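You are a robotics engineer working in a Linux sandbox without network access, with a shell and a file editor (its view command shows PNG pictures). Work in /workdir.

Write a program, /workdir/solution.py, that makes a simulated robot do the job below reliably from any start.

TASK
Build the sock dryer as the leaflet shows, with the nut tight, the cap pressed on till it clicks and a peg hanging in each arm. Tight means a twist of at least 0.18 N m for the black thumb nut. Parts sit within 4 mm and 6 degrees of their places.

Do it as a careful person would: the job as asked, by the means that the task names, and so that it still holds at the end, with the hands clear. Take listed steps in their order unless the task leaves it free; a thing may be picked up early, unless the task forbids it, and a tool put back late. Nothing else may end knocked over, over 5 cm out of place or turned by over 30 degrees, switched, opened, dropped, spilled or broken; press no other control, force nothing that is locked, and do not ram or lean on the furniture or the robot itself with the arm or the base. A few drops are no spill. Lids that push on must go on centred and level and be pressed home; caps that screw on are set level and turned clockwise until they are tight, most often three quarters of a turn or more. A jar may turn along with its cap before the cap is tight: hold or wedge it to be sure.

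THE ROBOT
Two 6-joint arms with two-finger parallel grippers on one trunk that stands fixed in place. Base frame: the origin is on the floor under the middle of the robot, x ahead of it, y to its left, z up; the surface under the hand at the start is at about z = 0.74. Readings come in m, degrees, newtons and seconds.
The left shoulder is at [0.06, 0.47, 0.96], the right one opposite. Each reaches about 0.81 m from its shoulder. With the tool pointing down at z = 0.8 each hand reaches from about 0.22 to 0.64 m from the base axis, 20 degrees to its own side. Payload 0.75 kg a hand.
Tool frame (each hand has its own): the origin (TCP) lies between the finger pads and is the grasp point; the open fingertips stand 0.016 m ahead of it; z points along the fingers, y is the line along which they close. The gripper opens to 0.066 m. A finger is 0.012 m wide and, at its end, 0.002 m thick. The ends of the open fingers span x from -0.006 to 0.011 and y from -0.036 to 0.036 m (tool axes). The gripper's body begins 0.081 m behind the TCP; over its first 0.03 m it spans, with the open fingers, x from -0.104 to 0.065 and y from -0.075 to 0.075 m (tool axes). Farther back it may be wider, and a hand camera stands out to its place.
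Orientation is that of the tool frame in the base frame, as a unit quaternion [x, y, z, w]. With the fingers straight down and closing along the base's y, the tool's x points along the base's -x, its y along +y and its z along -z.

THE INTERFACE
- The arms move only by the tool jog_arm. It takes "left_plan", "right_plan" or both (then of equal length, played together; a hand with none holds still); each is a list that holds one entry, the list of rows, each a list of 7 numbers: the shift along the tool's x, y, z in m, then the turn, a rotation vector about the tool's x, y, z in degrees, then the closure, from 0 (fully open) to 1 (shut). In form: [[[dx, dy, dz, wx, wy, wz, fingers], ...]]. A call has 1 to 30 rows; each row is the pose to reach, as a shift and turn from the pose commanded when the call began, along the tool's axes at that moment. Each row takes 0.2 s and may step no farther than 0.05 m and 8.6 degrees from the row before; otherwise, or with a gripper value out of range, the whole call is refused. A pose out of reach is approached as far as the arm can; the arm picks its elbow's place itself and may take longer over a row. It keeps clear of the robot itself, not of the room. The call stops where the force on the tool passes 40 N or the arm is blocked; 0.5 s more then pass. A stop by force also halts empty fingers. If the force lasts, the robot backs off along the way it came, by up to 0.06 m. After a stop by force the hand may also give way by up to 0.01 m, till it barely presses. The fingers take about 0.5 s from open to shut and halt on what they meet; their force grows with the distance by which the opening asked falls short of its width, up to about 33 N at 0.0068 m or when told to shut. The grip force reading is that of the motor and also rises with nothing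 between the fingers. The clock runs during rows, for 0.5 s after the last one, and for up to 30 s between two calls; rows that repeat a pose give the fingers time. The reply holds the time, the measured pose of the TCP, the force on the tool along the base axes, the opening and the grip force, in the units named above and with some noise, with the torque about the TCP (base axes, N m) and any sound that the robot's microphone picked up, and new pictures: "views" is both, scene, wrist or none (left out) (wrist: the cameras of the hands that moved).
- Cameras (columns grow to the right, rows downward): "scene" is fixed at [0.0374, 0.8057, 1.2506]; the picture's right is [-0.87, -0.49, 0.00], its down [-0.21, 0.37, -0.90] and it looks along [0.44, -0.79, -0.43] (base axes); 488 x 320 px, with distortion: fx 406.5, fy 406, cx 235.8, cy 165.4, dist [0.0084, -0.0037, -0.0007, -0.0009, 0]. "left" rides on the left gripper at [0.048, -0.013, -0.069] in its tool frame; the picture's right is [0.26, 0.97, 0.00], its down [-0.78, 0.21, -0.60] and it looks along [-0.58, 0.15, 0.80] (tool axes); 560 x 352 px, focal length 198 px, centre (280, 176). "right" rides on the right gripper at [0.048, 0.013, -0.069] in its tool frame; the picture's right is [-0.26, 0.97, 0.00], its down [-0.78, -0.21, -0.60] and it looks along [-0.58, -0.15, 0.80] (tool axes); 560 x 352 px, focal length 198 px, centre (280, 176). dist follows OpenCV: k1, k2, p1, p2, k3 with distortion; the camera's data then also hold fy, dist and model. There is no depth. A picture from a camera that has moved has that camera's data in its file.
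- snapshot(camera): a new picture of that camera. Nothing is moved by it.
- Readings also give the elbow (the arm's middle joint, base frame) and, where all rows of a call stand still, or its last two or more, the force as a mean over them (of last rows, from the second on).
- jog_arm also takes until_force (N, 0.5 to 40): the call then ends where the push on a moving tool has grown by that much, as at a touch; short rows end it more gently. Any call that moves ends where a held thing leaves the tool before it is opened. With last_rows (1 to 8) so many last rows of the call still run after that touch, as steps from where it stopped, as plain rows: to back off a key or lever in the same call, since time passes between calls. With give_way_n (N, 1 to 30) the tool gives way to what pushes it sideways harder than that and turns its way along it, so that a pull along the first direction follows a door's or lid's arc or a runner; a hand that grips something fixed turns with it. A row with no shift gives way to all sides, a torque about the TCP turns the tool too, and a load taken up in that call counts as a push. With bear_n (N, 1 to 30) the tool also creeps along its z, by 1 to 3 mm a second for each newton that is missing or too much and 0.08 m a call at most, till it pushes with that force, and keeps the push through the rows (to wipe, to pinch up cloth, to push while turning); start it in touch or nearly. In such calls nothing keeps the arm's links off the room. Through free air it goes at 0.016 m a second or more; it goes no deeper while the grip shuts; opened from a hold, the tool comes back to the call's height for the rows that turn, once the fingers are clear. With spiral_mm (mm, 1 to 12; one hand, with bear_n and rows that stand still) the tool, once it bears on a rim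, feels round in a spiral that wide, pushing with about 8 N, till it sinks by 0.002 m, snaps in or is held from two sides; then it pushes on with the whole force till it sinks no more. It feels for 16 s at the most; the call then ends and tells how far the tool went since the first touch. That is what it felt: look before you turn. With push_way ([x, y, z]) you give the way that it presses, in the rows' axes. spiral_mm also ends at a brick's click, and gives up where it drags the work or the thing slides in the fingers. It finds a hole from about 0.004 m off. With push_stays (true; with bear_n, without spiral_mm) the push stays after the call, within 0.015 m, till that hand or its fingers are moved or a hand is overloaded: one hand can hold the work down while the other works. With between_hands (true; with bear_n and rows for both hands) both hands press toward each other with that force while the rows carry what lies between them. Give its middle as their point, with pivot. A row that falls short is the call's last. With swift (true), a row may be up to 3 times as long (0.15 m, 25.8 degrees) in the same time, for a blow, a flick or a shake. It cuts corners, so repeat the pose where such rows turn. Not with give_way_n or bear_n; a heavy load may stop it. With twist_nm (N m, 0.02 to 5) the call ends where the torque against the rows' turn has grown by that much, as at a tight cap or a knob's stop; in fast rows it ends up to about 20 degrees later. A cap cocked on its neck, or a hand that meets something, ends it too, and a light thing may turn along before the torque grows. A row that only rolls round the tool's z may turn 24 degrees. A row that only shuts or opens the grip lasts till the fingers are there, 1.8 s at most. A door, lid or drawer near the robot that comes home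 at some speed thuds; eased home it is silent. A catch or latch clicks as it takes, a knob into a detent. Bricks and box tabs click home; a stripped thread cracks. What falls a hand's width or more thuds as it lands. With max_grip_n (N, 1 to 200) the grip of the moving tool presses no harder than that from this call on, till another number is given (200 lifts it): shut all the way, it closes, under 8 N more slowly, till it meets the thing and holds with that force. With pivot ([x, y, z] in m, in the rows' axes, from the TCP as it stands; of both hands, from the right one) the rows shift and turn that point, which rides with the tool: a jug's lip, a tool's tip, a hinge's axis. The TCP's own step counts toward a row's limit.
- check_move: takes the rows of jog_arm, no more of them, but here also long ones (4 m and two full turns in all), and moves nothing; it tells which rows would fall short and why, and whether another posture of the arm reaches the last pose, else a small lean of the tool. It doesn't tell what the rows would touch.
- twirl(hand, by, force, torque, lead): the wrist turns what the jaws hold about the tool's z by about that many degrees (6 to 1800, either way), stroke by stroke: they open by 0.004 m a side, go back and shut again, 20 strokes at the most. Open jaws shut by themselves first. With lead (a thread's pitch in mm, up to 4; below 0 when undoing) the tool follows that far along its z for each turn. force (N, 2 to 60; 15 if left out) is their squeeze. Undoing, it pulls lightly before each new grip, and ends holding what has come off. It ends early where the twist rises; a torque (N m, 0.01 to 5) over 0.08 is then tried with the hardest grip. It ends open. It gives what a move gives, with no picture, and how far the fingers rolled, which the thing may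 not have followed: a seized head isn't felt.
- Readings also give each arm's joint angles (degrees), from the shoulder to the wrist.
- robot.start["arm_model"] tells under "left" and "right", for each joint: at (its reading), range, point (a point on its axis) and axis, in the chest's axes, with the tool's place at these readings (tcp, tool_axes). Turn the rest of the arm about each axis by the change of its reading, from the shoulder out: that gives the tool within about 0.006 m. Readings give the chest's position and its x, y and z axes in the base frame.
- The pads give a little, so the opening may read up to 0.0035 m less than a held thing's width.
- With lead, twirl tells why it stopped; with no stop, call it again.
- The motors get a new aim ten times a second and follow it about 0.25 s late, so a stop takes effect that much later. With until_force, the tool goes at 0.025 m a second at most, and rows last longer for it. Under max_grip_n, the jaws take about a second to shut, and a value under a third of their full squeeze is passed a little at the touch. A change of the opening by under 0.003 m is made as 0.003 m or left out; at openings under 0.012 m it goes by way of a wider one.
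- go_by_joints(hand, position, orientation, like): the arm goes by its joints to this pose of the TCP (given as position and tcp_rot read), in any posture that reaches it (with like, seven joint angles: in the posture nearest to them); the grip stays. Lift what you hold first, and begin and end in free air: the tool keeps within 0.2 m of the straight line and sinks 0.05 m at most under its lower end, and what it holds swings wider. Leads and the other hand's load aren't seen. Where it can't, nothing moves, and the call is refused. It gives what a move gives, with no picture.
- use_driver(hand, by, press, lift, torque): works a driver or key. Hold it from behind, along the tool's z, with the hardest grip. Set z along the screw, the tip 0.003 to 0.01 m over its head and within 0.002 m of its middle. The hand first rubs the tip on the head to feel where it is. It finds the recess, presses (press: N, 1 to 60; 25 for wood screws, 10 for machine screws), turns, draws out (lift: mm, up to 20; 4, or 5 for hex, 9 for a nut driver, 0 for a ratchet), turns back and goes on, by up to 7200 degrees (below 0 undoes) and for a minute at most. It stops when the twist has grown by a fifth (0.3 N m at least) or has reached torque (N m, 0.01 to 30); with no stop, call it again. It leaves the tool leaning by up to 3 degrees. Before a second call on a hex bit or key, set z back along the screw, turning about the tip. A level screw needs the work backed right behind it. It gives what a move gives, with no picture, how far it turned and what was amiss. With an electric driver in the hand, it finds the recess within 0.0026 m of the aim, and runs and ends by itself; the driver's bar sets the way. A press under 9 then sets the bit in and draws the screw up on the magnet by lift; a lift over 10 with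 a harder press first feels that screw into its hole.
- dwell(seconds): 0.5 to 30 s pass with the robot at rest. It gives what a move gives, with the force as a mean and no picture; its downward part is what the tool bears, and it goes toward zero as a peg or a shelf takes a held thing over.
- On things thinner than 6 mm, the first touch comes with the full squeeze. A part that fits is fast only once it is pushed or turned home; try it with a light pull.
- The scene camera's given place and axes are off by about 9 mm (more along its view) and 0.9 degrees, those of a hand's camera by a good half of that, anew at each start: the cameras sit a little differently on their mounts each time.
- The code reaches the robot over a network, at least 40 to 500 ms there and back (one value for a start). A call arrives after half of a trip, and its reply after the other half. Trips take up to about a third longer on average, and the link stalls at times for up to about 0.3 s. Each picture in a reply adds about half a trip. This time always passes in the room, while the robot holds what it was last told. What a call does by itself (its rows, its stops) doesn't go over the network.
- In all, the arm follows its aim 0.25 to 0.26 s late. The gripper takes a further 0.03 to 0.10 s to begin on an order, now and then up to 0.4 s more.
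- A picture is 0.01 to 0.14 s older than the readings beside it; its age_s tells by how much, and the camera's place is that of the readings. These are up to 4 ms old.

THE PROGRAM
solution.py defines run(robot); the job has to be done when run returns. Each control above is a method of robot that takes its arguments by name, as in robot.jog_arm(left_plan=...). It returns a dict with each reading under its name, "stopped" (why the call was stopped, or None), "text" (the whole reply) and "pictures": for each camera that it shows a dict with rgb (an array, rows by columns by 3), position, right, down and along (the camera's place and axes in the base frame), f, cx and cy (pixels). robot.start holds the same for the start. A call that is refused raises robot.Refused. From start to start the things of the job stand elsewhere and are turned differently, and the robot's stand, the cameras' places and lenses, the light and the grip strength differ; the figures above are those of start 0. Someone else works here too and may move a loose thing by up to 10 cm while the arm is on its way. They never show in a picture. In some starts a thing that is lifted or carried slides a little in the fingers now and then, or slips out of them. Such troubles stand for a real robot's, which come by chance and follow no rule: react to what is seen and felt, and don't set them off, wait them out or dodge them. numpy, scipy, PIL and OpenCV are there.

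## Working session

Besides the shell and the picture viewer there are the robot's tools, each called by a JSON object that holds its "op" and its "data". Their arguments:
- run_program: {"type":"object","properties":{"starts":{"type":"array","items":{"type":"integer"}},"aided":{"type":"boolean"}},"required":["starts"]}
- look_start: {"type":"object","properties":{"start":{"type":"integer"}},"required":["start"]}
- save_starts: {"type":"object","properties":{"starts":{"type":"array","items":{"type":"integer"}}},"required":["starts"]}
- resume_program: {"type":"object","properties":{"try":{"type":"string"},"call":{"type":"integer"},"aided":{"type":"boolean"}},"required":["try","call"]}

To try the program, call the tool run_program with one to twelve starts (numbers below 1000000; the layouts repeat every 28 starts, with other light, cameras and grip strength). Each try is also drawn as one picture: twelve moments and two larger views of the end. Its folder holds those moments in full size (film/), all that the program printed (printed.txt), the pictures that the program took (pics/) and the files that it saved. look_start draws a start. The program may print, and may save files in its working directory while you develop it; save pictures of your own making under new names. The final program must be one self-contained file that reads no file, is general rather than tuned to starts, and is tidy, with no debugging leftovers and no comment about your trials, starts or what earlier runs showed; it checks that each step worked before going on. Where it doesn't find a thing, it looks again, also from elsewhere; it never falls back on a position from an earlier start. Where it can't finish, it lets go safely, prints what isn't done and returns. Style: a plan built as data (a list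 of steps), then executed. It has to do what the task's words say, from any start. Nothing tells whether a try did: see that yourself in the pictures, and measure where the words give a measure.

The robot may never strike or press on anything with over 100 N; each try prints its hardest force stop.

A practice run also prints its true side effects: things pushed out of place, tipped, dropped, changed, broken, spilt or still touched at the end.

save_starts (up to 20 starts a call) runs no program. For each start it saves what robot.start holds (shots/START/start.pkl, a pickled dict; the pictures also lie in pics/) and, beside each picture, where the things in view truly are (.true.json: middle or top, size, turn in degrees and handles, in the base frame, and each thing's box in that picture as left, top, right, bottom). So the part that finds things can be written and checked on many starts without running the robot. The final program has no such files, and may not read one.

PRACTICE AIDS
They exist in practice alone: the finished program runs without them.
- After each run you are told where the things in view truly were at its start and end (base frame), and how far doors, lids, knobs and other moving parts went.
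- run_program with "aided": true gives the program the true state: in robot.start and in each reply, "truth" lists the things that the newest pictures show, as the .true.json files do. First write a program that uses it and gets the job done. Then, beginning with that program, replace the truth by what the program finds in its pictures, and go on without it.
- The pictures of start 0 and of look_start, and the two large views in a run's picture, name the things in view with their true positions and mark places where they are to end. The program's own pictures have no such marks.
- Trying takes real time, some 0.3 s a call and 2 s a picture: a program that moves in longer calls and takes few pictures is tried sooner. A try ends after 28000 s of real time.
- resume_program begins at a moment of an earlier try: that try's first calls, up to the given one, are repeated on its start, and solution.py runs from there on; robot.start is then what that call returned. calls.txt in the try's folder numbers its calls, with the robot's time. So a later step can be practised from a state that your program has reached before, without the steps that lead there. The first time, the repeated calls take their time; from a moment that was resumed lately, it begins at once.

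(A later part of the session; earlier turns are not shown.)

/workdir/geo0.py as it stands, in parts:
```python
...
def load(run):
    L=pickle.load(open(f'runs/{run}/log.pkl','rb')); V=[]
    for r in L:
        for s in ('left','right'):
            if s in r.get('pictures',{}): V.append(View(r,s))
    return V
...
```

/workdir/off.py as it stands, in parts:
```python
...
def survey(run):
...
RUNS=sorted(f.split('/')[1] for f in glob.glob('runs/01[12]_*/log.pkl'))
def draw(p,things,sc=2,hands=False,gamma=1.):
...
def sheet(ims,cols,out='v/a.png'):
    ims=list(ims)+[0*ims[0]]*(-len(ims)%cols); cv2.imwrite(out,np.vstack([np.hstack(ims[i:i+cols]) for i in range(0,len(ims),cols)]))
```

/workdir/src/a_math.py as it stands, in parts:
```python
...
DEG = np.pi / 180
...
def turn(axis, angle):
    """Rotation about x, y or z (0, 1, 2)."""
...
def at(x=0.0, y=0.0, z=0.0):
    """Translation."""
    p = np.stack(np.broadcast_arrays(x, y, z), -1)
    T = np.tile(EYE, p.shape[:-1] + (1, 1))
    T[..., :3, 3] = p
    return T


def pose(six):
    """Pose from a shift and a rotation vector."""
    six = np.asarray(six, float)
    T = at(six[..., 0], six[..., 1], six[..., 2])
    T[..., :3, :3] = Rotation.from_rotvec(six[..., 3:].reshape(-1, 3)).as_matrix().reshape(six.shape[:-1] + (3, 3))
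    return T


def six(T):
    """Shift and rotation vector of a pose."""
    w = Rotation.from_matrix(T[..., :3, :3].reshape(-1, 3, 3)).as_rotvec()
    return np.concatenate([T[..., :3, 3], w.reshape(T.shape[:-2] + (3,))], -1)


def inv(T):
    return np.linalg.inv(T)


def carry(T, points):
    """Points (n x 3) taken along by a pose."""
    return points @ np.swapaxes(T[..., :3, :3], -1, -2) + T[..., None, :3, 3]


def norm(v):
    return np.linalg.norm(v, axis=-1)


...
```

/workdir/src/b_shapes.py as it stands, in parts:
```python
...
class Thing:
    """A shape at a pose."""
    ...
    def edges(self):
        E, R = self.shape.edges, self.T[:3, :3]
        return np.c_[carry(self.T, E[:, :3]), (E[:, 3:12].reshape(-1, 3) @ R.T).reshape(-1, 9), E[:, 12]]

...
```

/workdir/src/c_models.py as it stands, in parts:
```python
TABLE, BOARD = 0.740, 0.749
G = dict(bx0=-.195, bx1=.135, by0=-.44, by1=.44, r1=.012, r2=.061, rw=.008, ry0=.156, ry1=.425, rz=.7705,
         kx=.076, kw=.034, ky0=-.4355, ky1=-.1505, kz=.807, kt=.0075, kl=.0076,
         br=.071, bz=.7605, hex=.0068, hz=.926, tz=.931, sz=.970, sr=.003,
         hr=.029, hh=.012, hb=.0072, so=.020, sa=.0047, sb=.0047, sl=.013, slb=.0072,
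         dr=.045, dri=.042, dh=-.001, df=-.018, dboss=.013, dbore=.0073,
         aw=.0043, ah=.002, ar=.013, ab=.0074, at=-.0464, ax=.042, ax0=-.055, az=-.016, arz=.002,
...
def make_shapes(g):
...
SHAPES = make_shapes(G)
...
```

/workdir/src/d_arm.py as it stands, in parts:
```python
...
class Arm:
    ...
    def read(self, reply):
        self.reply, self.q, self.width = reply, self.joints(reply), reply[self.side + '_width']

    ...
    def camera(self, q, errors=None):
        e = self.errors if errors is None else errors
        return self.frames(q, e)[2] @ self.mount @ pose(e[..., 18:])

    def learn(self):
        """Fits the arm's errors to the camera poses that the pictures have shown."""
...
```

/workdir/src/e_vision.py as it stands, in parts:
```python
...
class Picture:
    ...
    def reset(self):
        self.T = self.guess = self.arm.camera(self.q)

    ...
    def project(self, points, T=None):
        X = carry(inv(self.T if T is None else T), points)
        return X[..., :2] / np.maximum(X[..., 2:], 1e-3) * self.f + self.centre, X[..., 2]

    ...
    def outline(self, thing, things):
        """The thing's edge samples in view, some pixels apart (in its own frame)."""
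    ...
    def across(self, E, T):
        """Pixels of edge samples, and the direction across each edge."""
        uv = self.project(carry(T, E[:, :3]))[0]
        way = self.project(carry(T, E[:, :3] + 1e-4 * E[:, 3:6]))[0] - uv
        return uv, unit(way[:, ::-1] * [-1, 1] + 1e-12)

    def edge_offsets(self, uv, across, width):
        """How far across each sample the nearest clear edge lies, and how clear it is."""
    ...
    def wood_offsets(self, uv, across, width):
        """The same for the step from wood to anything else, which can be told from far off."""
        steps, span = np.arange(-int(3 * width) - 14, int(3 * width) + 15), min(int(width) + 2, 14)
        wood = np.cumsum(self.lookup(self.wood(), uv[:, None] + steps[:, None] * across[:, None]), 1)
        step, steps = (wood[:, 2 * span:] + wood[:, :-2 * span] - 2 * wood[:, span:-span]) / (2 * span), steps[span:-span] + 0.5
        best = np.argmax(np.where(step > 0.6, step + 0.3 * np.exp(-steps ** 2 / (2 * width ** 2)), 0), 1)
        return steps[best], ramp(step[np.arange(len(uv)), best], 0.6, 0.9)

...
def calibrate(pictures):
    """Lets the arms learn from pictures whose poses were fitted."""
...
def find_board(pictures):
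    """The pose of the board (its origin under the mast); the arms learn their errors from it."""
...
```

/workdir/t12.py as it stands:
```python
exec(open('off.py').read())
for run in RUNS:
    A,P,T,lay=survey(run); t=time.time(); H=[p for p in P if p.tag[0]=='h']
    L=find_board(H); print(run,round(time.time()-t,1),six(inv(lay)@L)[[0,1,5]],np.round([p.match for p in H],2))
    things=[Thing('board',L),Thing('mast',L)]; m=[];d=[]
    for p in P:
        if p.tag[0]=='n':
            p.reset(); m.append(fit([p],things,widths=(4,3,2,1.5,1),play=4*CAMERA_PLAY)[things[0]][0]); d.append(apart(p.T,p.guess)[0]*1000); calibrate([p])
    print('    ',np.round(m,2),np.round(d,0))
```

```bash
cd /workdir && sed -i 's/step, steps = (wood\[:, 2 \* span:\] + wood\[:, :-2 \* span\] - 2 \* wood\[:, span:-span\])/step, steps = (2 * wood[:, span:-span] - wood[:, 2 * span:] - wood[:, :-2 * span])/' src/e_vision.py && python3 t12.py
```

```text
011_start0 3.1 [-0.025 -0.02   0.   ] [0.6  0.6  0.74 0.73 0.91 0.89 0.85 0.84]
     [0.59 0.6  0.65 0.43 0.5  0.67 0.58 0.5  0.4  0.91 0.9  0.92 0.79 0.83 0.85 0.66] [ 9.  3. 16.  1.  3.  5.  7.  8. 10.  1.  2.  3.  3.  3.  2.  4.]
011_start19 2.5 [-0.005 -0.     0.   ] [0.63 0.72 0.75 0.75 0.74 0.87 0.76 0.83]
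     [0.61 0.66 0.56 0.38 0.5  0.63 0.56 0.63 0.72 0.86 0.91 0.88 0.72 0.78 0.74 0.6 ] [ 3.  4. 10.  2.  1.  3. 10.  4.  3.  4.  3.  5.  3.  6.  4.  4.]
011_start20 2.5 [-0.005 -0.03   0.   ] [0.63 0.71 0.69 0.7  0.7  0.79 0.51 0.77]
     [0.61 0.64 0.63 0.34 0.67 0.51 0.59 0.38 0.86 0.71 0.79 0.62 0.7  0.75 0.53] [10.  3.  6.  2.  5.  3.  5.  8.  3.  5. 17.  2.  6.  4.  1.]
012_start10 3.5 [-0.015 -0.02   0.   ] [0.73 0.73 0.62 0.74 0.56 0.73 0.83 0.87 0.77 0.89]
     [0.65 0.76 0.62 0.46 0.47 0.69 0.59 0.71 0.69 0.86 0.9  0.92 0.79 0.8  0.77 0.6 ] [ 3.  4.  8.  3.  1.  3. 16.  2.  2.  4.  3.  1.  2.  2.  2.  2.]
012_start11 3.5 [ 0.015 -0.01   0.07 ] [0.63 0.78 0.55 0.73 0.77 0.71 0.67 0.71 0.8  0.81]
     [0.54 0.58 0.54 0.46 0.66 0.48 0.61 0.36 0.83 0.88 0.92 0.78 0.72 0.71 0.62] [10.  1.  5.  1.  6.  7.  7. 11.  4.  3.  3.  4.  0.  3.  2.]
012_start13 3.6 [-0.015 -0.     0.   ] [0.6  0.63 0.6  0.59 0.56 0.58 0.93 0.95 0.82 0.95]
     [0.57 0.62 0.54 0.47 0.52 0.67 0.57 0.61 0.68 0.87 0.85 0.92 0.82 0.81 0.82 0.65] [ 5.  4.  7.  3.  9.  3. 15.  2.  2.  6.  3.  3.  2.  4.  3.  3.]
012_start16 3.5 [-0.005 -0.03   0.   ] [0.61 0.73 0.58 0.75 0.67 0.69 0.7  0.83 0.7  0.78]
     [0.54 0.68 0.48 0.4  0.62 0.68 0.44 0.55 0.74 0.85 0.83 0.85 0.72 0.76 0.72 0.55] [ 5.  3.  9.  3. 13.  3. 17.  4.  4.  2.  4.  2.  2.  1.  2.  1.]
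012_start22 3.6 [ 0.005 -0.02   0.   ] [0.67 0.65 0.59 0.66 0.7  0.92 0.93 0.9  0.79 0.91]
     [0.62 0.65 0.54 0.48 0.48 0.67 0.54 0.69 0.68 0.85 0.9  0.92 0.75 0.8  0.85 0.63] [2. 4. 7. 3. 1. 4. 7. 2. 3. 0. 2. 3. 2. 2. 2. 2.]
012_start23 3.5 [0.005 0.01  0.   ] [0.78 0.55 0.58 0.7  0.77 0.88 0.78 0.86 0.75 0.79]
     [0.56 0.73 0.57 0.41 0.64 0.55 0.53 0.57 0.86 0.88 0.9  0.74 0.83 0.77 0.55] [5. 2. 5. 5. 5. 8. 3. 3. 5. 5. 4. 3. 3. 2. 2.]
012_start25 3.3 [-0.025  0.02   0.   ] [0.54 0.6  0.53 0.72 0.72 0.91 0.89 0.98 0.84 0.87]
     [0.56 0.63 0.58 0.38 0.47 0.66 0.57 0.52 0.65 0.9  0.9  0.94 0.87 0.92 0.84 0.55] [ 6.  2.  8.  3.  4.  3.  6.  2.  2.  2.  1.  2.  1.  1.  4. 10.]
012_start26 3.5 [-0.025 -0.     0.   ] [0.62 0.49 0.62 0.65 0.53 0.68 0.55 0.9  0.68 0.77]
     [0.51 0.59 0.55 0.4  0.63 0.55 0.54 0.62 0.61 0.9  0.9  0.85 0.78 0.78 0.48] [ 2.  3.  8.  4.  4.  6.  3.  2.  3.  6. 10.  5.  5.  7.  7.]
012_start27 3.2 [-0.005 -0.02   0.   ] [0.53 0.57 0.59 0.78 0.71 0.91 0.9  0.94 0.8  0.84]
     [0.56 0.64 0.57 0.4  0.66 0.68 0.53 0.55 0.72 0.86 0.88 0.91 0.76 0.82 0.77 0.62] [ 5. 12. 11.  2. 10.  4. 16.  1.  2.  4.  1.  6.  1.  1.  2.  1.]
012_start7 3.1 [ 0.005 -0.     0.   ] [0.55 0.76 0.64 0.69 0.62 0.86 0.91 0.9  0.9  0.9 ]
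     [0.55 0.65 0.46 0.41 0.5  0.7  0.58 0.67 0.7  0.89 0.91 0.9  0.82 0.8  0.59] [ 3.  3. 12.  4. 10.  2.  2.  1.  5.  3.  1.  4.  1.  2.  2.]
```

```bash
cd /workdir && cat > t13.py <<'E'
exec(open('off.py').read())
run=sys.argv[1]
A,P,T,lay=survey(run); H=[p for p in P if p.tag[0]=='h']
L=find_board(H)
things=[Thing('board',L),Thing('mast',L)]
for p in P:
    if p.tag[0]=='n':
        p.reset(); fit([p],things,widths=(3,2,1.5,1),play=4*CAMERA_PLAY); calibrate([p])
print([(i,p.arm.side[0]+p.tag) for i,p in enumerate(P)])
sheet([draw(P[int(i)],things,sc=2,hands=True) for i in sys.argv[2].split(',')],2)
for t in T: print(t)
E
python3 t13.py 012_start25 12,13,14,22 | cut -c1-260
```

```text
[(0, 'lh0'), (1, 'lh1'), (2, 'lh2'), (3, 'lh3'), (4, 'lh4'), (5, 'rh0'), (6, 'rh1'), (7, 'rh2'), (8, 'rh3'), (9, 'rh4'), (10, 'ln0'), (11, 'ln1'), (12, 'ln2'), (13, 'ln3'), (14, 'ln4'), (15, 'ln5'), (16, 'ln6'), (17, 'ln7'), (18, 'ln8'), (19, 'rn0'), (20, 'rn1
{'name': 'peg dish', 'centre': [0.336, 0.331, 0.77], 'size': [0.09, 0.09, 0.042], 'yaw': -13.0, 'tilt': 0, 'foot_top_z': [0.749, 0.791]}
{'name': 'mast sleeve', 'centre': [0.442, 0.247, 0.77], 'size': [0.026, 0.026, 0.042], 'yaw': -34.0, 'tilt': 0, 'foot_top_z': [0.749, 0.791]}
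{'name': 'mast sleeve', 'centre': [0.332, 0.103, 0.77], 'size': [0.026, 0.026, 0.042], 'yaw': -93.0, 'tilt': 0, 'foot_top_z': [0.749, 0.791]}
{'name': 'dryer hub', 'centre': [0.422, -0.295, 0.761], 'size': [0.058, 0.058, 0.024], 'yaw': 7.0, 'tilt': 0, 'foot_top_z': [0.749, 0.773]}
{'name': 'dryer arm', 'centre': [0.534, 0.325, 0.768], 'size': [0.11, 0.026, 0.032], 'yaw': 0.0, 'tilt': 0, 'foot_top_z': [0.752, 0.784]}
{'name': 'hanging peg', 'centre': [0.561, -0.255, 0.789], 'size': [0.023, 0.023, 0.06], 'yaw': -90.0, 'tilt': 0, 'foot_top_z': [0.759, 0.819]}
{'name': 'dryer arm', 'centre': [0.561, 0.264, 0.767], 'size': [0.11, 0.026, 0.032], 'yaw': 28.0, 'tilt': 23, 'foot_top_z': [0.73, 0.803]}
{'name': 'hanging peg', 'centre': [0.561, -0.302, 0.789], 'size': [0.023, 0.023, 0.06], 'yaw': -90.0, 'tilt': 0, 'foot_top_z': [0.759, 0.819]}
{'name': 'dryer arm', 'centre': [0.34, 0.178, 0.757], 'size': [0.11, 0.026, 0.032], 'yaw': -149.0, 'tilt': 10, 'foot_top_z': [0.731, 0.782]}
{'name': 'hanging peg', 'centre': [0.561, -0.349, 0.789], 'size': [0.023, 0.023, 0.06], 'yaw': -90.0, 'tilt': 0, 'foot_top_z': [0.759, 0.819]}
{'name': 'dryer arm', 'centre': [0.534, 0.187, 0.768], 'size': [0.11, 0.026, 0.032], 'yaw': 0.0, 'tilt': 0, 'foot_top_z': [0.752, 0.784]}
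{'name': 'hanging peg', 'centre': [0.561, -0.396, 0.789], 'size': [0.023, 0.023, 0.06], 'yaw': -90.0, 'tilt': 0, 'foot_top_z': [0.759, 0.819]}
{'name': 'dryer arm', 'centre': [0.539, 0.407, 0.748], 'size': [0.11, 0.026, 0.032], 'yaw': 26.0, 'tilt': 10, 'foot_top_z': [0.722, 0.773]}
{'name': 'hanging peg', 'centre': [0.561, -0.443, 0.789], 'size': [0.023, 0.023, 0.06], 'yaw': -90.0, 'tilt': 0, 'foot_top_z': [0.759, 0.819]}
{'name': 'dryer arm', 'centre': [0.534, 0.095, 0.768], 'size': [0.11, 0.026, 0.032], 'yaw': 0.0, 'tilt': 0, 'foot_top_z': [0.752, 0.784]}
{'name': 'hanging peg', 'centre': [0.561, -0.49, 0.789], 'size': [0.023, 0.023, 0.06], 'yaw': -90.0, 'tilt': 0, 'foot_top_z': [0.759, 0.819]}
```

View /workdir/v/a.png

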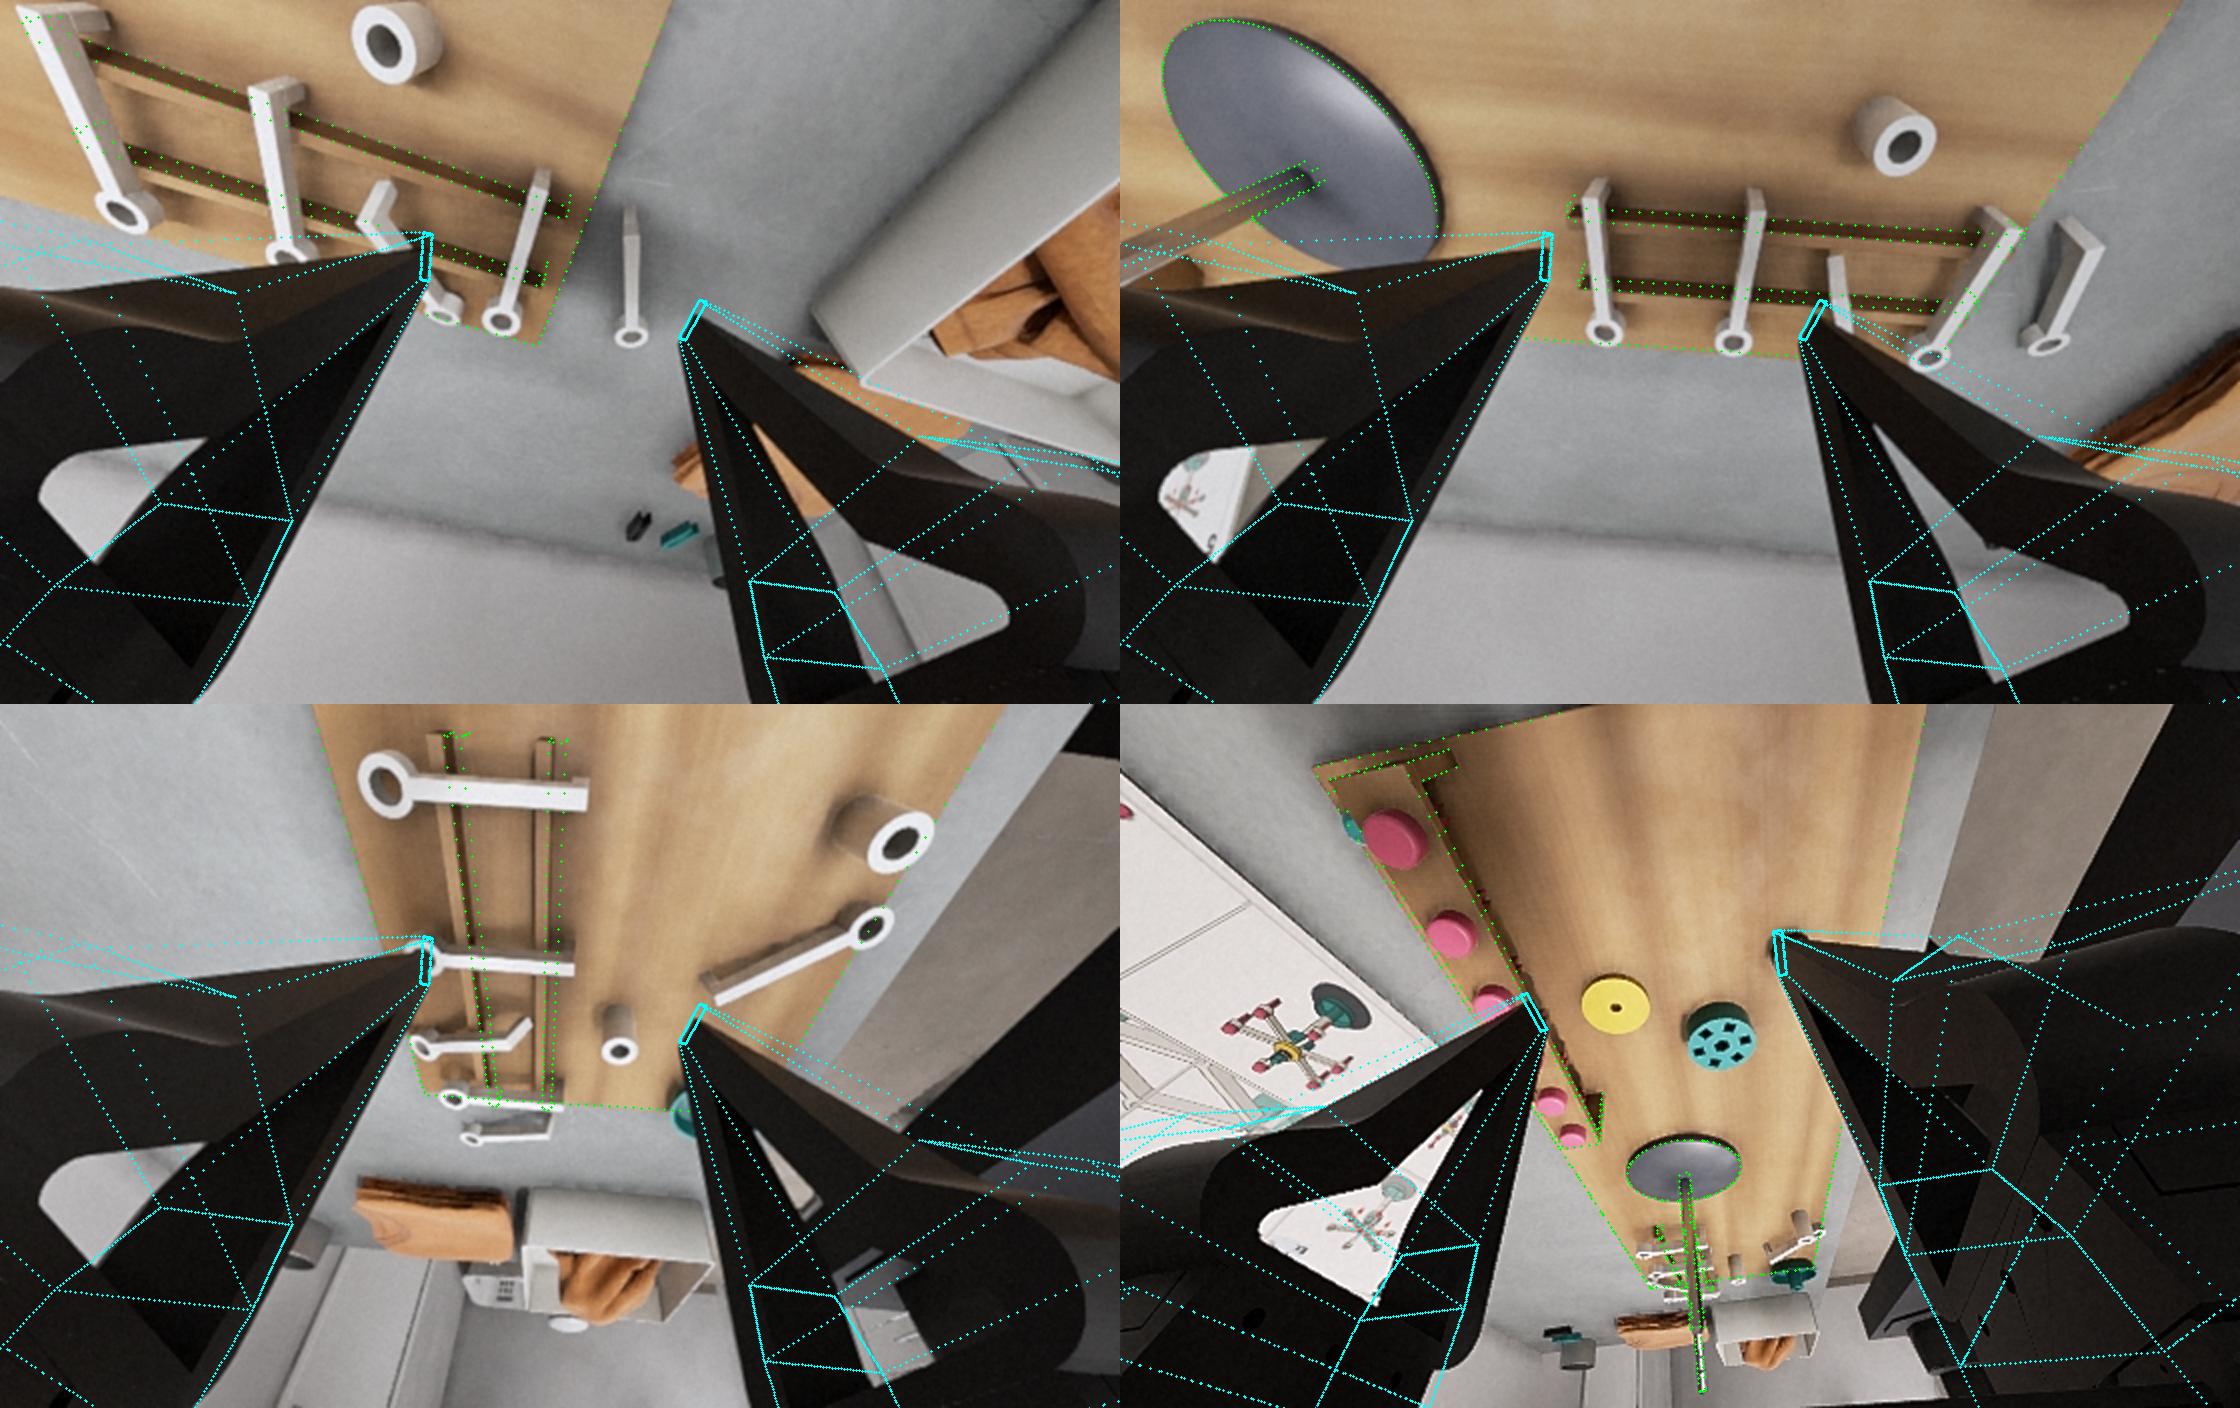

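```bash
cd /workdir && sed -i 's/r1=.012, r2=.061/r1=.019, r2=.069/' src/c_models.py && cat >> off.py <<'E'
KIND={'peg dish':'dish','mast sleeve':'sleeve','dryer hub':'hub','dryer arm':'arm','hanging peg':'peg'}
def kind_of(t):
    return KIND.get(t['name']) or ('disc' if t['size'][0]>.05 else 'nut' if t['size'][0]>.03 else 'cap')
def true_things(T,lay,L):
    out=[]
    for t in T:
        if t['tilt']==0: 
            th=Thing(kind_of(t),L@inv(lay)@at(*t['centre'])@turn(2,t['yaw']*DEG)); th.T0=th.T; out.append(th)
    return out
def prepared(run,widths=(3,2,1.5,1)):
    A,P,T,lay=survey(run); H=[p for p in P if p.tag[0]=='h']
    L=find_board(H); fixed=[Thing('board',L),Thing('mast',L)]; parts=true_things(T,lay,L)
    for k in range(2):
        for a in A.values(): a.sightings.clear()
        for p in P:
            p.reset(); p.res=fit([p],fixed+parts,widths=widths,play=4*CAMERA_PLAY)
        calibrate(P)
    return A,P,T,lay,L,fixed,parts
E
cat > t14.py <<'E'
exec(open('off.py').read())
import os
if os.path.exists('G.json'): G.update(json.load(open('G.json')))
keys=list(G); 
def build():
    S=make_shapes(G); D={k:np.zeros((len(s.edges),3,len(keys))) for k,s in S.items()}
    for i,k in enumerate(keys):
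        S2=make_shapes({**G,k:G[k]+1e-7})
        for n in S:
            if len(S2[n].edges)==len(S[n].edges): D[n][:,:,i]=(S2[n].edges[:,:3]-S[n].edges[:,:3])/1e-7
    for s in S.values(): s.edges=np.c_[s.edges,np.arange(len(s.edges))]
    SHAPES.update(S); return D
for it in range(int(sys.argv[1])):
    D=build(); nk=len(keys); HH=np.eye(nk)/.002**2; bb=np.zeros(nk); stats={}
    for run in RUNS:
        A,P,T,lay,L,fixed,parts=prepared(run); things=fixed+parts
        bodies=parts+P; n=6*len(bodies); pr=np.r_[[3e-4]*3,np.array([.1,.1,.4])*DEG]
        for p in P: p.guess=p.arm.camera(p.q)
        stiff=np.concatenate([pr]*len(parts)+[3*CAMERA_PLAY]*len(P))**-2.
        outl=[[(t,E) for t in things for E in [p.outline(t,things)] if len(E)] for p in P]
        for width in (1.5,1.2,1):
            H=np.zeros((n+nk,n+nk)); H[np.arange(n),np.arange(n)]=stiff; b=np.zeros(n+nk)
            b[:n]=-stiff*six(inv(np.array([t.T0 for t in parts]+[p.guess for p in P]))@np.array([x.T for x in bodies])).ravel()
            for p,ps in zip(P,outl):
                for t,E in ps:
                    uv,ac=p.across(E,t.T); off,cl=p.edge_offsets(uv,ac,width); tc=inv(p.T)@t.T; X=carry(tc,E[:,:3]); sc=p.f/X[:,2]
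                    sl=np.c_[ac,-(ac*X[:,:2]).sum(1)/X[:,2]]*sc[:,None]; blur=(.5*width)**2+(2e-4*sc)**2; w=cl/blur/(1+off**2/(4*blur))**2
                    s2=sl@tc[:3,:3]; J=np.c_[-sl,np.cross(sl,X),np.einsum('ni,nik->nk',s2,D[t.kind][E[:,13].astype(int)])]; ix=np.r_[6*bodies.index(p)+np.arange(6),n+np.arange(nk)]
                    if t in parts: J=np.c_[J,s2,np.cross(E[:,:3],s2)]; ix=np.r_[ix,6*bodies.index(t)+np.arange(6)]
                    H[np.ix_(ix,ix)]+=J.T*w@J; b[ix]+=J.T@(w*off)
                    if width==1: stats.setdefault(t.kind,[]).append(np.c_[off,cl])
            if width>1:
                for x,s in zip(bodies,np.linalg.solve(H[:n,:n],b[:n]).reshape(-1,6)): x.T=x.T@pose(s)
        K=np.linalg.solve(H[:n,:n],H[:n,n:]); HH+=H[n:,n:]-H[n:,:n]@K; bb+=b[n:]-K.T@b[:n]
    d=np.linalg.solve(HH,bb)*1.5
    for k,x in zip(keys,d): G[k]=round(G[k]+x,5)
    print({k:round(x*1000,2) for k,x in zip(keys,d.tolist()) if abs(x)>1e-4})
    print({k:(round(float(np.median(abs(v[v[:,1]>.3,0]))),2),round(float(((abs(v[:,0])<.8)&(v[:,1]>.2)).mean()),2)) for k,vs in stats.items() for v in [np.concatenate(vs)]},flush=True)
    json.dump(G,open('G.json','w'))
print({k:round(float(v)*1000,2) for k,v in G.items()})
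E
time python3 t14.py 3
```

```text
{'bx0': 0.11, 'bx1': -0.77, 'by0': 0.28, 'by1': -0.85, 'r1': -2.1, 'r2': -0.86, 'rw': 0.4, 'ry0': -0.72, 'ry1': -0.89, 'rz': -1.03, 'kx': -0.78, 'ky0': 0.49, 'ky1': 0.45, 'kz': -0.57, 'kt': -0.54, 'kl': 0.34, 'bz': 0.46, 'sz': -0.3, 'hh': -0.72, 'hb': -0.78, 'sa': -0.39, 'sb': -0.42, 'slb': -0.51, 'dr': 0.35, 'dri': 0.5, 'dh': -0.9, 'dboss': -0.34, 'dbore': -0.6, 'aw': 0.49, 'ah': 1.32, 'ar': 0.24, 'ab': -0.15, 'at': -0.37, 'ax': -0.75, 'ax0': 0.24, 'az': 1.88, 'arz': 1.25, 'cr': 0.17, 'ch': 0.73, 'cb': -0.46, 'nr': -0.53, 'nz': 1.92, 'nc': -1.86, 'nb': -0.28, 'pr': -0.48, 'pz': 0.32, 'pt': -0.42, 'pa': -0.39, 'pb': -0.21}
{'board': (0.26, 0.8), 'mast': (0.32, 0.77), 'dish': (0.57, 0.64), 'sleeve': (0.25, 0.88), 'arm': (0.29, 0.9), 'hub': (0.26, 0.9), 'peg': (0.36, 0.79), 'disc': (0.16, 0.96), 'nut': (0.37, 0.92)}
{'bx1': 0.12, 'by0': -0.23, 'by1': 0.31, 'r1': -0.76, 'rw': -0.49, 'ry0': 0.21, 'ry1': 0.3, 'rz': 0.16, 'ky0': -0.31, 'ky1': -0.18, 'kz': 0.13, 'kt': 0.17, 'sz': 0.22, 'sr': 0.18, 'hh': 0.21, 'hb': 0.14, 'dr': 0.42, 'dri': 0.13, 'dh': 0.33, 'aw': -0.14, 'ah': -0.19, 'at': -0.16, 'ax': -0.13, 'ax0': -0.26, 'arz': -0.27, 'ch': -0.35, 'nz': -0.39, 'nc': -0.27, 'pz': -0.44, 'pt': -0.13, 'pa': -0.11, 'pb': -0.11}
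{'board': (0.17, 0.89), 'mast': (0.25, 0.82), 'dish': (0.4, 0.72), 'sleeve': (0.2, 0.9), 'arm': (0.17, 0.92), 'hub': (0.19, 0.93), 'peg': (0.26, 0.85), 'disc': (0.11, 0.95), 'nut': (0.2, 0.82)}
{'by0': 0.11, 'r2': -0.1, 'sr': 0.21, 'dr': 0.2, 'dh': 0.45, 'nc': 0.49}
{'board': (0.16, 0.89), 'mast': (0.24, 0.81), 'dish': (0.29, 0.76), 'sleeve': (0.19, 0.9), 'arm': (0.17, 0.92), 'hub': (0.18, 0.92), 'peg': (0.27, 0.85), 'disc': (0.12, 0.95), 'nut': (0.18, 0.83)}
{'bx0': -194.94, 'bx1': 134.29, 'by0': -439.84, 'by1': 439.39, 'r1': 16.18, 'r2': 68.11, 'rw': 7.94, 'ry0': 155.43, 'ry1': 424.37, 'rz': 769.58, 'kx': 75.22, 'kw': 34.06, 'ky0': -435.24, 'ky1': -150.17, 'kz': 806.46, 'kt': 7.09, 'kl': 7.9, 'br': 70.92, 'bz': 760.88, 'hex': 6.81, 'hz': 926.0, 'tz': 931.0, 'sz': 969.96, 'sr': 3.45, 'hr': 28.99, 'hh': 11.42, 'hb': 6.55, 'so': 20.04, 'sa': 4.36, 'sb': 4.35, 'sl': 13.04, 'slb': 6.76, 'dr': 45.97, 'dri': 42.65, 'dh': -1.12, 'df': -18.0, 'dboss': 12.72, 'dbore': 6.74, 'aw': 4.69, 'ah': 3.16, 'ar': 13.2, 'ab': 7.26, 'at': -46.93, 'ax': 41.1, 'ax0': -55.01, 'az': -14.16, 'arz': 3.05, 'cr': 27.14, 'ch': 4.94, 'cb': 4.1, 'nr': 15.54, 'nz': -1.53, 'nc': 7.36, 'nb': 3.8, 'pr': 10.99, 'pz': 17.9, 'pt': 28.4, 'pa': 4.95, 'pb': 3.63, 'kr': 9.0, 'kz1': 4.0, 'kz2': 10.0, 'kr2': 5.0}
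real	4m41.257s
user	5m31.895s
sys	0m26.856s
```

```bash
cd /workdir && cat >> off.py <<'E'
import os
if os.path.exists('G.json'): G.update(json.load(open('G.json'))); SHAPES.update(make_shapes(G))
def crop(p,t,things,size=330,r=None,dots=True,gamma=1.):
    c,z=p.project(t.T[None,:3,3]); c=c[0]; r=(r or 1.25*norm(t.shape.corners).max())*p.f/z[0]; s=size/(2*r)
    M=np.array([[s,0,size/2-s*c[0]],[0,s,size/2-s*c[1]]]); im=cv2.warpAffine((255*(p.rgb[...,::-1]/255.)**gamma).astype(np.uint8),M,(size,size),flags=cv2.INTER_CUBIC)
    if dots:
        for o in things:
            for u in p.project(carry(o.T,p.outline(o,things)[:,:3]))[0]:
                u=u*s+M[:,2]
                if abs(u).max()<2000: cv2.circle(im,tuple(np.round(u).astype(int)),1,(0,0,255) if o is t else (0,255,0),-1)
    return im
E
cat > t15.py <<'E'
exec(open('off.py').read())
best={}
for run in RUNS:
    A,P,T,lay,L,fixed,parts=prepared(run); things=fixed+parts
    fit(P,things,{t:np.r_[[3e-4]*3,np.array([.1,.1,.4])*DEG] for t in parts},widths=(1.5,1,1),play=3*CAMERA_PLAY)
    for a in A.values(): a.sightings.clear()
    for p in P: p.guess=p.arm.camera(p.q); fit([p],things,widths=(1,1),play=4*CAMERA_PLAY)
    calibrate(P); [a.learn() for a in A.values()]
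    pickle.dump({s:(a.sightings,a.errors) for s,a in A.items()},open(f'runs/{run}/sight.pkl','wb'))
    for p in P:
        for t in parts:
            n=len(p.outline(t,things)); z=p.project(t.T[None,:3,3])[1][0]
            if n>15: best.setdefault(t.kind,[]).append((n,crop(p,t,things,275,gamma=.5 if t.kind=='nut' else 1)))
    for k in best: best[k]=sorted(best[k],key=lambda x:-x[0])[:6]
    for s,a in A.items():
        q,seen,w=map(np.array,zip(*a.sightings)); miss=six(inv(a.camera(q))@seen); C=inv(w+np.diag((4*CAMERA_PLAY)**-2.))
        print(run,s[0],np.round(np.sqrt((miss**2).mean(0))/np.r_[[.001]*3,[DEG]*3],2),np.round(a.errors[6:18]/DEG,1),np.round(a.errors[18:]/np.r_[[.001]*3,[DEG]*3],1))
sheet([x[1] for k in best for x in best[k]],6)
E
time python3 t15.py
```

```text
011_start0 l [0.41 0.39 0.26 0.08 0.09 0.05] [-0.3 -0.3 -0.1  4.  -0.1 -1.2  0.   0.1  0.1  0.   0.2  0. ] [-2.2  1.7  3.7 -0.3  0.5  0.3]
011_start0 r [0.6  0.68 0.38 0.14 0.14 0.08] [ 0.   0.4 -0.1 -0.9 -1.4 -1.   0.  -0.2  0.4 -0.8 -1.5  0. ] [ 1.8  4.6 -7.9 -0.5  0.1 -0.1]
011_start19 l [0.62 0.6  0.31 0.09 0.14 0.04] [-0.  -0.1 -0.2  0.2 -0.5  2.2  0.  -0.   0.6 -0.2  0.6  0. ] [ 1.   1.3 -8.4 -0.3 -0.1  0. ]
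011_start19 r [0.47 0.51 0.34 0.08 0.09 0.06] [-0.1 -0.  -0.1  0.4  0.2  2.2  0.  -0.   0.2 -0.5 -1.1  0. ] [-5.7  0.7 -0.8 -0.6 -0.2  0.1]
011_start20 l [0.53 0.48 0.27 0.06 0.09 0.05] [-0.3 -0.1  0.1  5.6 -0.4  4.5  0.   0.   0.1 -0.1  0.   0. ] [-7.6 -3.5  8.5  0.1 -0.2  0.3]
011_start20 r [1.26 2.   1.66 0.21 0.27 0.33] [-0.2 -0.9 -0.6  2.8 -0.6 -3.7  0.  -0.3  0.6 -0.1  0.9  0. ] [-0.7 -2.4 -7.7 -0.1 -0.4 -0.5]
012_start10 l [0.25 0.32 0.36 0.07 0.06 0.04] [ 0.1 -0.   0.5 -2.4 -0.7 -1.8  0.  -0.   0.1  0.1  0.5  0. ] [ 1.3  1.8  2.8  0.  -0.2 -0.3]
012_start10 r [0.64 0.82 0.29 0.12 0.09 0.07] [-0.2  0.6 -0.7  2.1 -2.6 -0.7  0.  -0.1  0.1 -0.  -0.5  0. ] [-0.3 -2.3 -4.9 -0.   0.4  0.3]
012_start11 l [0.54 0.42 0.21 0.07 0.08 0.06] [ 0.7 -0.7  0.2  1.8 -1.7 -1.4  0.   0.1 -0.1  0.4  0.5  0. ] [-1.4  2.3  6.6  0.2 -0.2 -0.1]
012_start11 r [0.51 0.31 0.27 0.06 0.11 0.04] [ 0.4 -0.6  0.4  6.6 -0.2  2.5  0.   0.2 -0.1 -0.3 -1.3  0. ] [-0.3 -7.1  0.3  0.   0.2  0.3]
012_start13 l [0.57 0.49 0.37 0.09 0.08 0.05] [ 0.   0.2 -0.2 -0.5 -0.5 -0.3  0.  -0.1  0.3  0.1  0.4  0. ] [-5.1 -0.3  7.1  0.2 -0.1  0. ]
012_start13 r [0.46 1.   0.26 0.14 0.09 0.04] [ 0.   0.4 -0.  -0.3 -0.7  0.7  0.  -0.2 -0.1 -0.5 -0.8  0. ] [ 3.2 -0.6 -0.1  0.1 -0.2 -0.2]
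012_start16 l [0.38 0.56 0.31 0.11 0.07 0.05] [-0.  -0.3  0.4  0.6 -0.2 -3.6  0.  -0.   0.5  0.3  0.2  0. ] [-4.8 -0.1 -3.9  0.2  0.  -0. ]
012_start16 r [0.62 0.62 0.29 0.13 0.1  0.09] [-0.3  0.7 -0.7  4.5 -1.5 -3.9  0.  -0.2  0.4 -0.6 -0.3  0. ] [-1.5 -2.8 11.5 -0.  -0.1 -0.2]
012_start22 l [0.72 0.78 0.89 0.1  0.09 0.06] [-0.1 -0.1 -1.1  1.1  1.1 -0.3  0.   0.   1.7  0.4  0.1  0. ] [ 1.7  0.7  0.4 -0.1  0.4  0.2]
012_start22 r [0.73 0.79 0.28 0.14 0.11 0.08] [-0.1  0.3  0.   1.9  0.4 -0.4  0.   0.  -0.3 -0.3 -1.1  0. ] [-3.5  1.1 -2.5  0.3  0.4  0.3]
012_start23 l [0.68 0.64 0.54 0.09 0.1  0.05] [ 0.9  0.1  0.  -2.   0.4  1.6  0.  -0.3  0.5  0.4  0.4  0. ] [ -3.7   1.9 -11.9   0.1  -0.1   0.1]
012_start23 r [0.67 0.74 0.25 0.13 0.12 0.09] [ 0.8 -0.3 -0.1  0.3  4.1  0.3  0.  -0.   0.4 -0.3 -1.2  0. ] [ 0.7 -2.3 -1.6 -0.9 -0.1 -0. ]
012_start25 l [0.7  0.69 0.49 0.14 0.12 0.06] [ 0.  -0.4 -0.1 -0.6 -3.3  2.   0.   0.1  0.1  0.7  0.1  0. ] [-0.  -0.5 -2.4  0.3 -0.1  0. ]
012_start25 r [0.64 0.73 0.36 0.14 0.14 0.07] [ 0.5  0.1 -0.1 -8.7  1.4  0.3  0.  -0.1  0.2 -0.4 -0.5  0. ] [  6.2   4.5 -12.2  -0.5   0.1  -0.1]
012_start26 l [0.7  1.06 0.42 0.16 0.1  0.06] [-0.   0.  -0.4  0.4 -2.  -1.9  0.  -0.1  0.5 -0.3  0.4  0. ] [-3.   2.4  0.6 -0.2  0.1  0. ]
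012_start26 r [0.97 4.33 1.32 0.75 0.2  0.29] [ 0.1  0.4 -0.4 -0.9 -2.4 -0.3  0.  -0.1  0.3 -0.1 -1.3  0. ] [ 2.7  2.1  6.1 -0.1 -0.5 -0.4]
012_start27 l [0.43 0.47 0.33 0.09 0.08 0.04] [-0.8  0.1 -0.1 -0.3 -0.2 -3.5  0.   0.   0.3  0.   0.   0. ] [ 0.  -3.6 -7.2  0.3  0.3  0. ]
012_start27 r [0.49 0.77 0.34 0.16 0.07 0.05] [-0.9  0.2 -0.6  1.7 -1.  -5.4  0.   0.  -0.1  0.1 -0.5  0. ] [-1.9 -0.3  7.2  0.3 -0.7 -0.7]
012_start7 l [0.26 0.4  0.25 0.08 0.04 0.04] [ 0.1 -0.4  0.4 -2.   0.  -2.9  0.  -0.1  0.4  0.3  0.9  0. ] [ 1.7 -0.9  4.  -0.1  0.2 -0. ]
012_start7 r [0.42 0.75 0.41 0.16 0.08 0.05] [-0.   0.4 -0.2 -0.1 -0.2 -1.3  0.  -0.3  0.3 -0.3 -0.2  0. ] [-2.7 -2.2 -0.8  0.5 -0.  -0. ]
real	2m39.238s
user	2m41.131s
sys	0m10.240s
```

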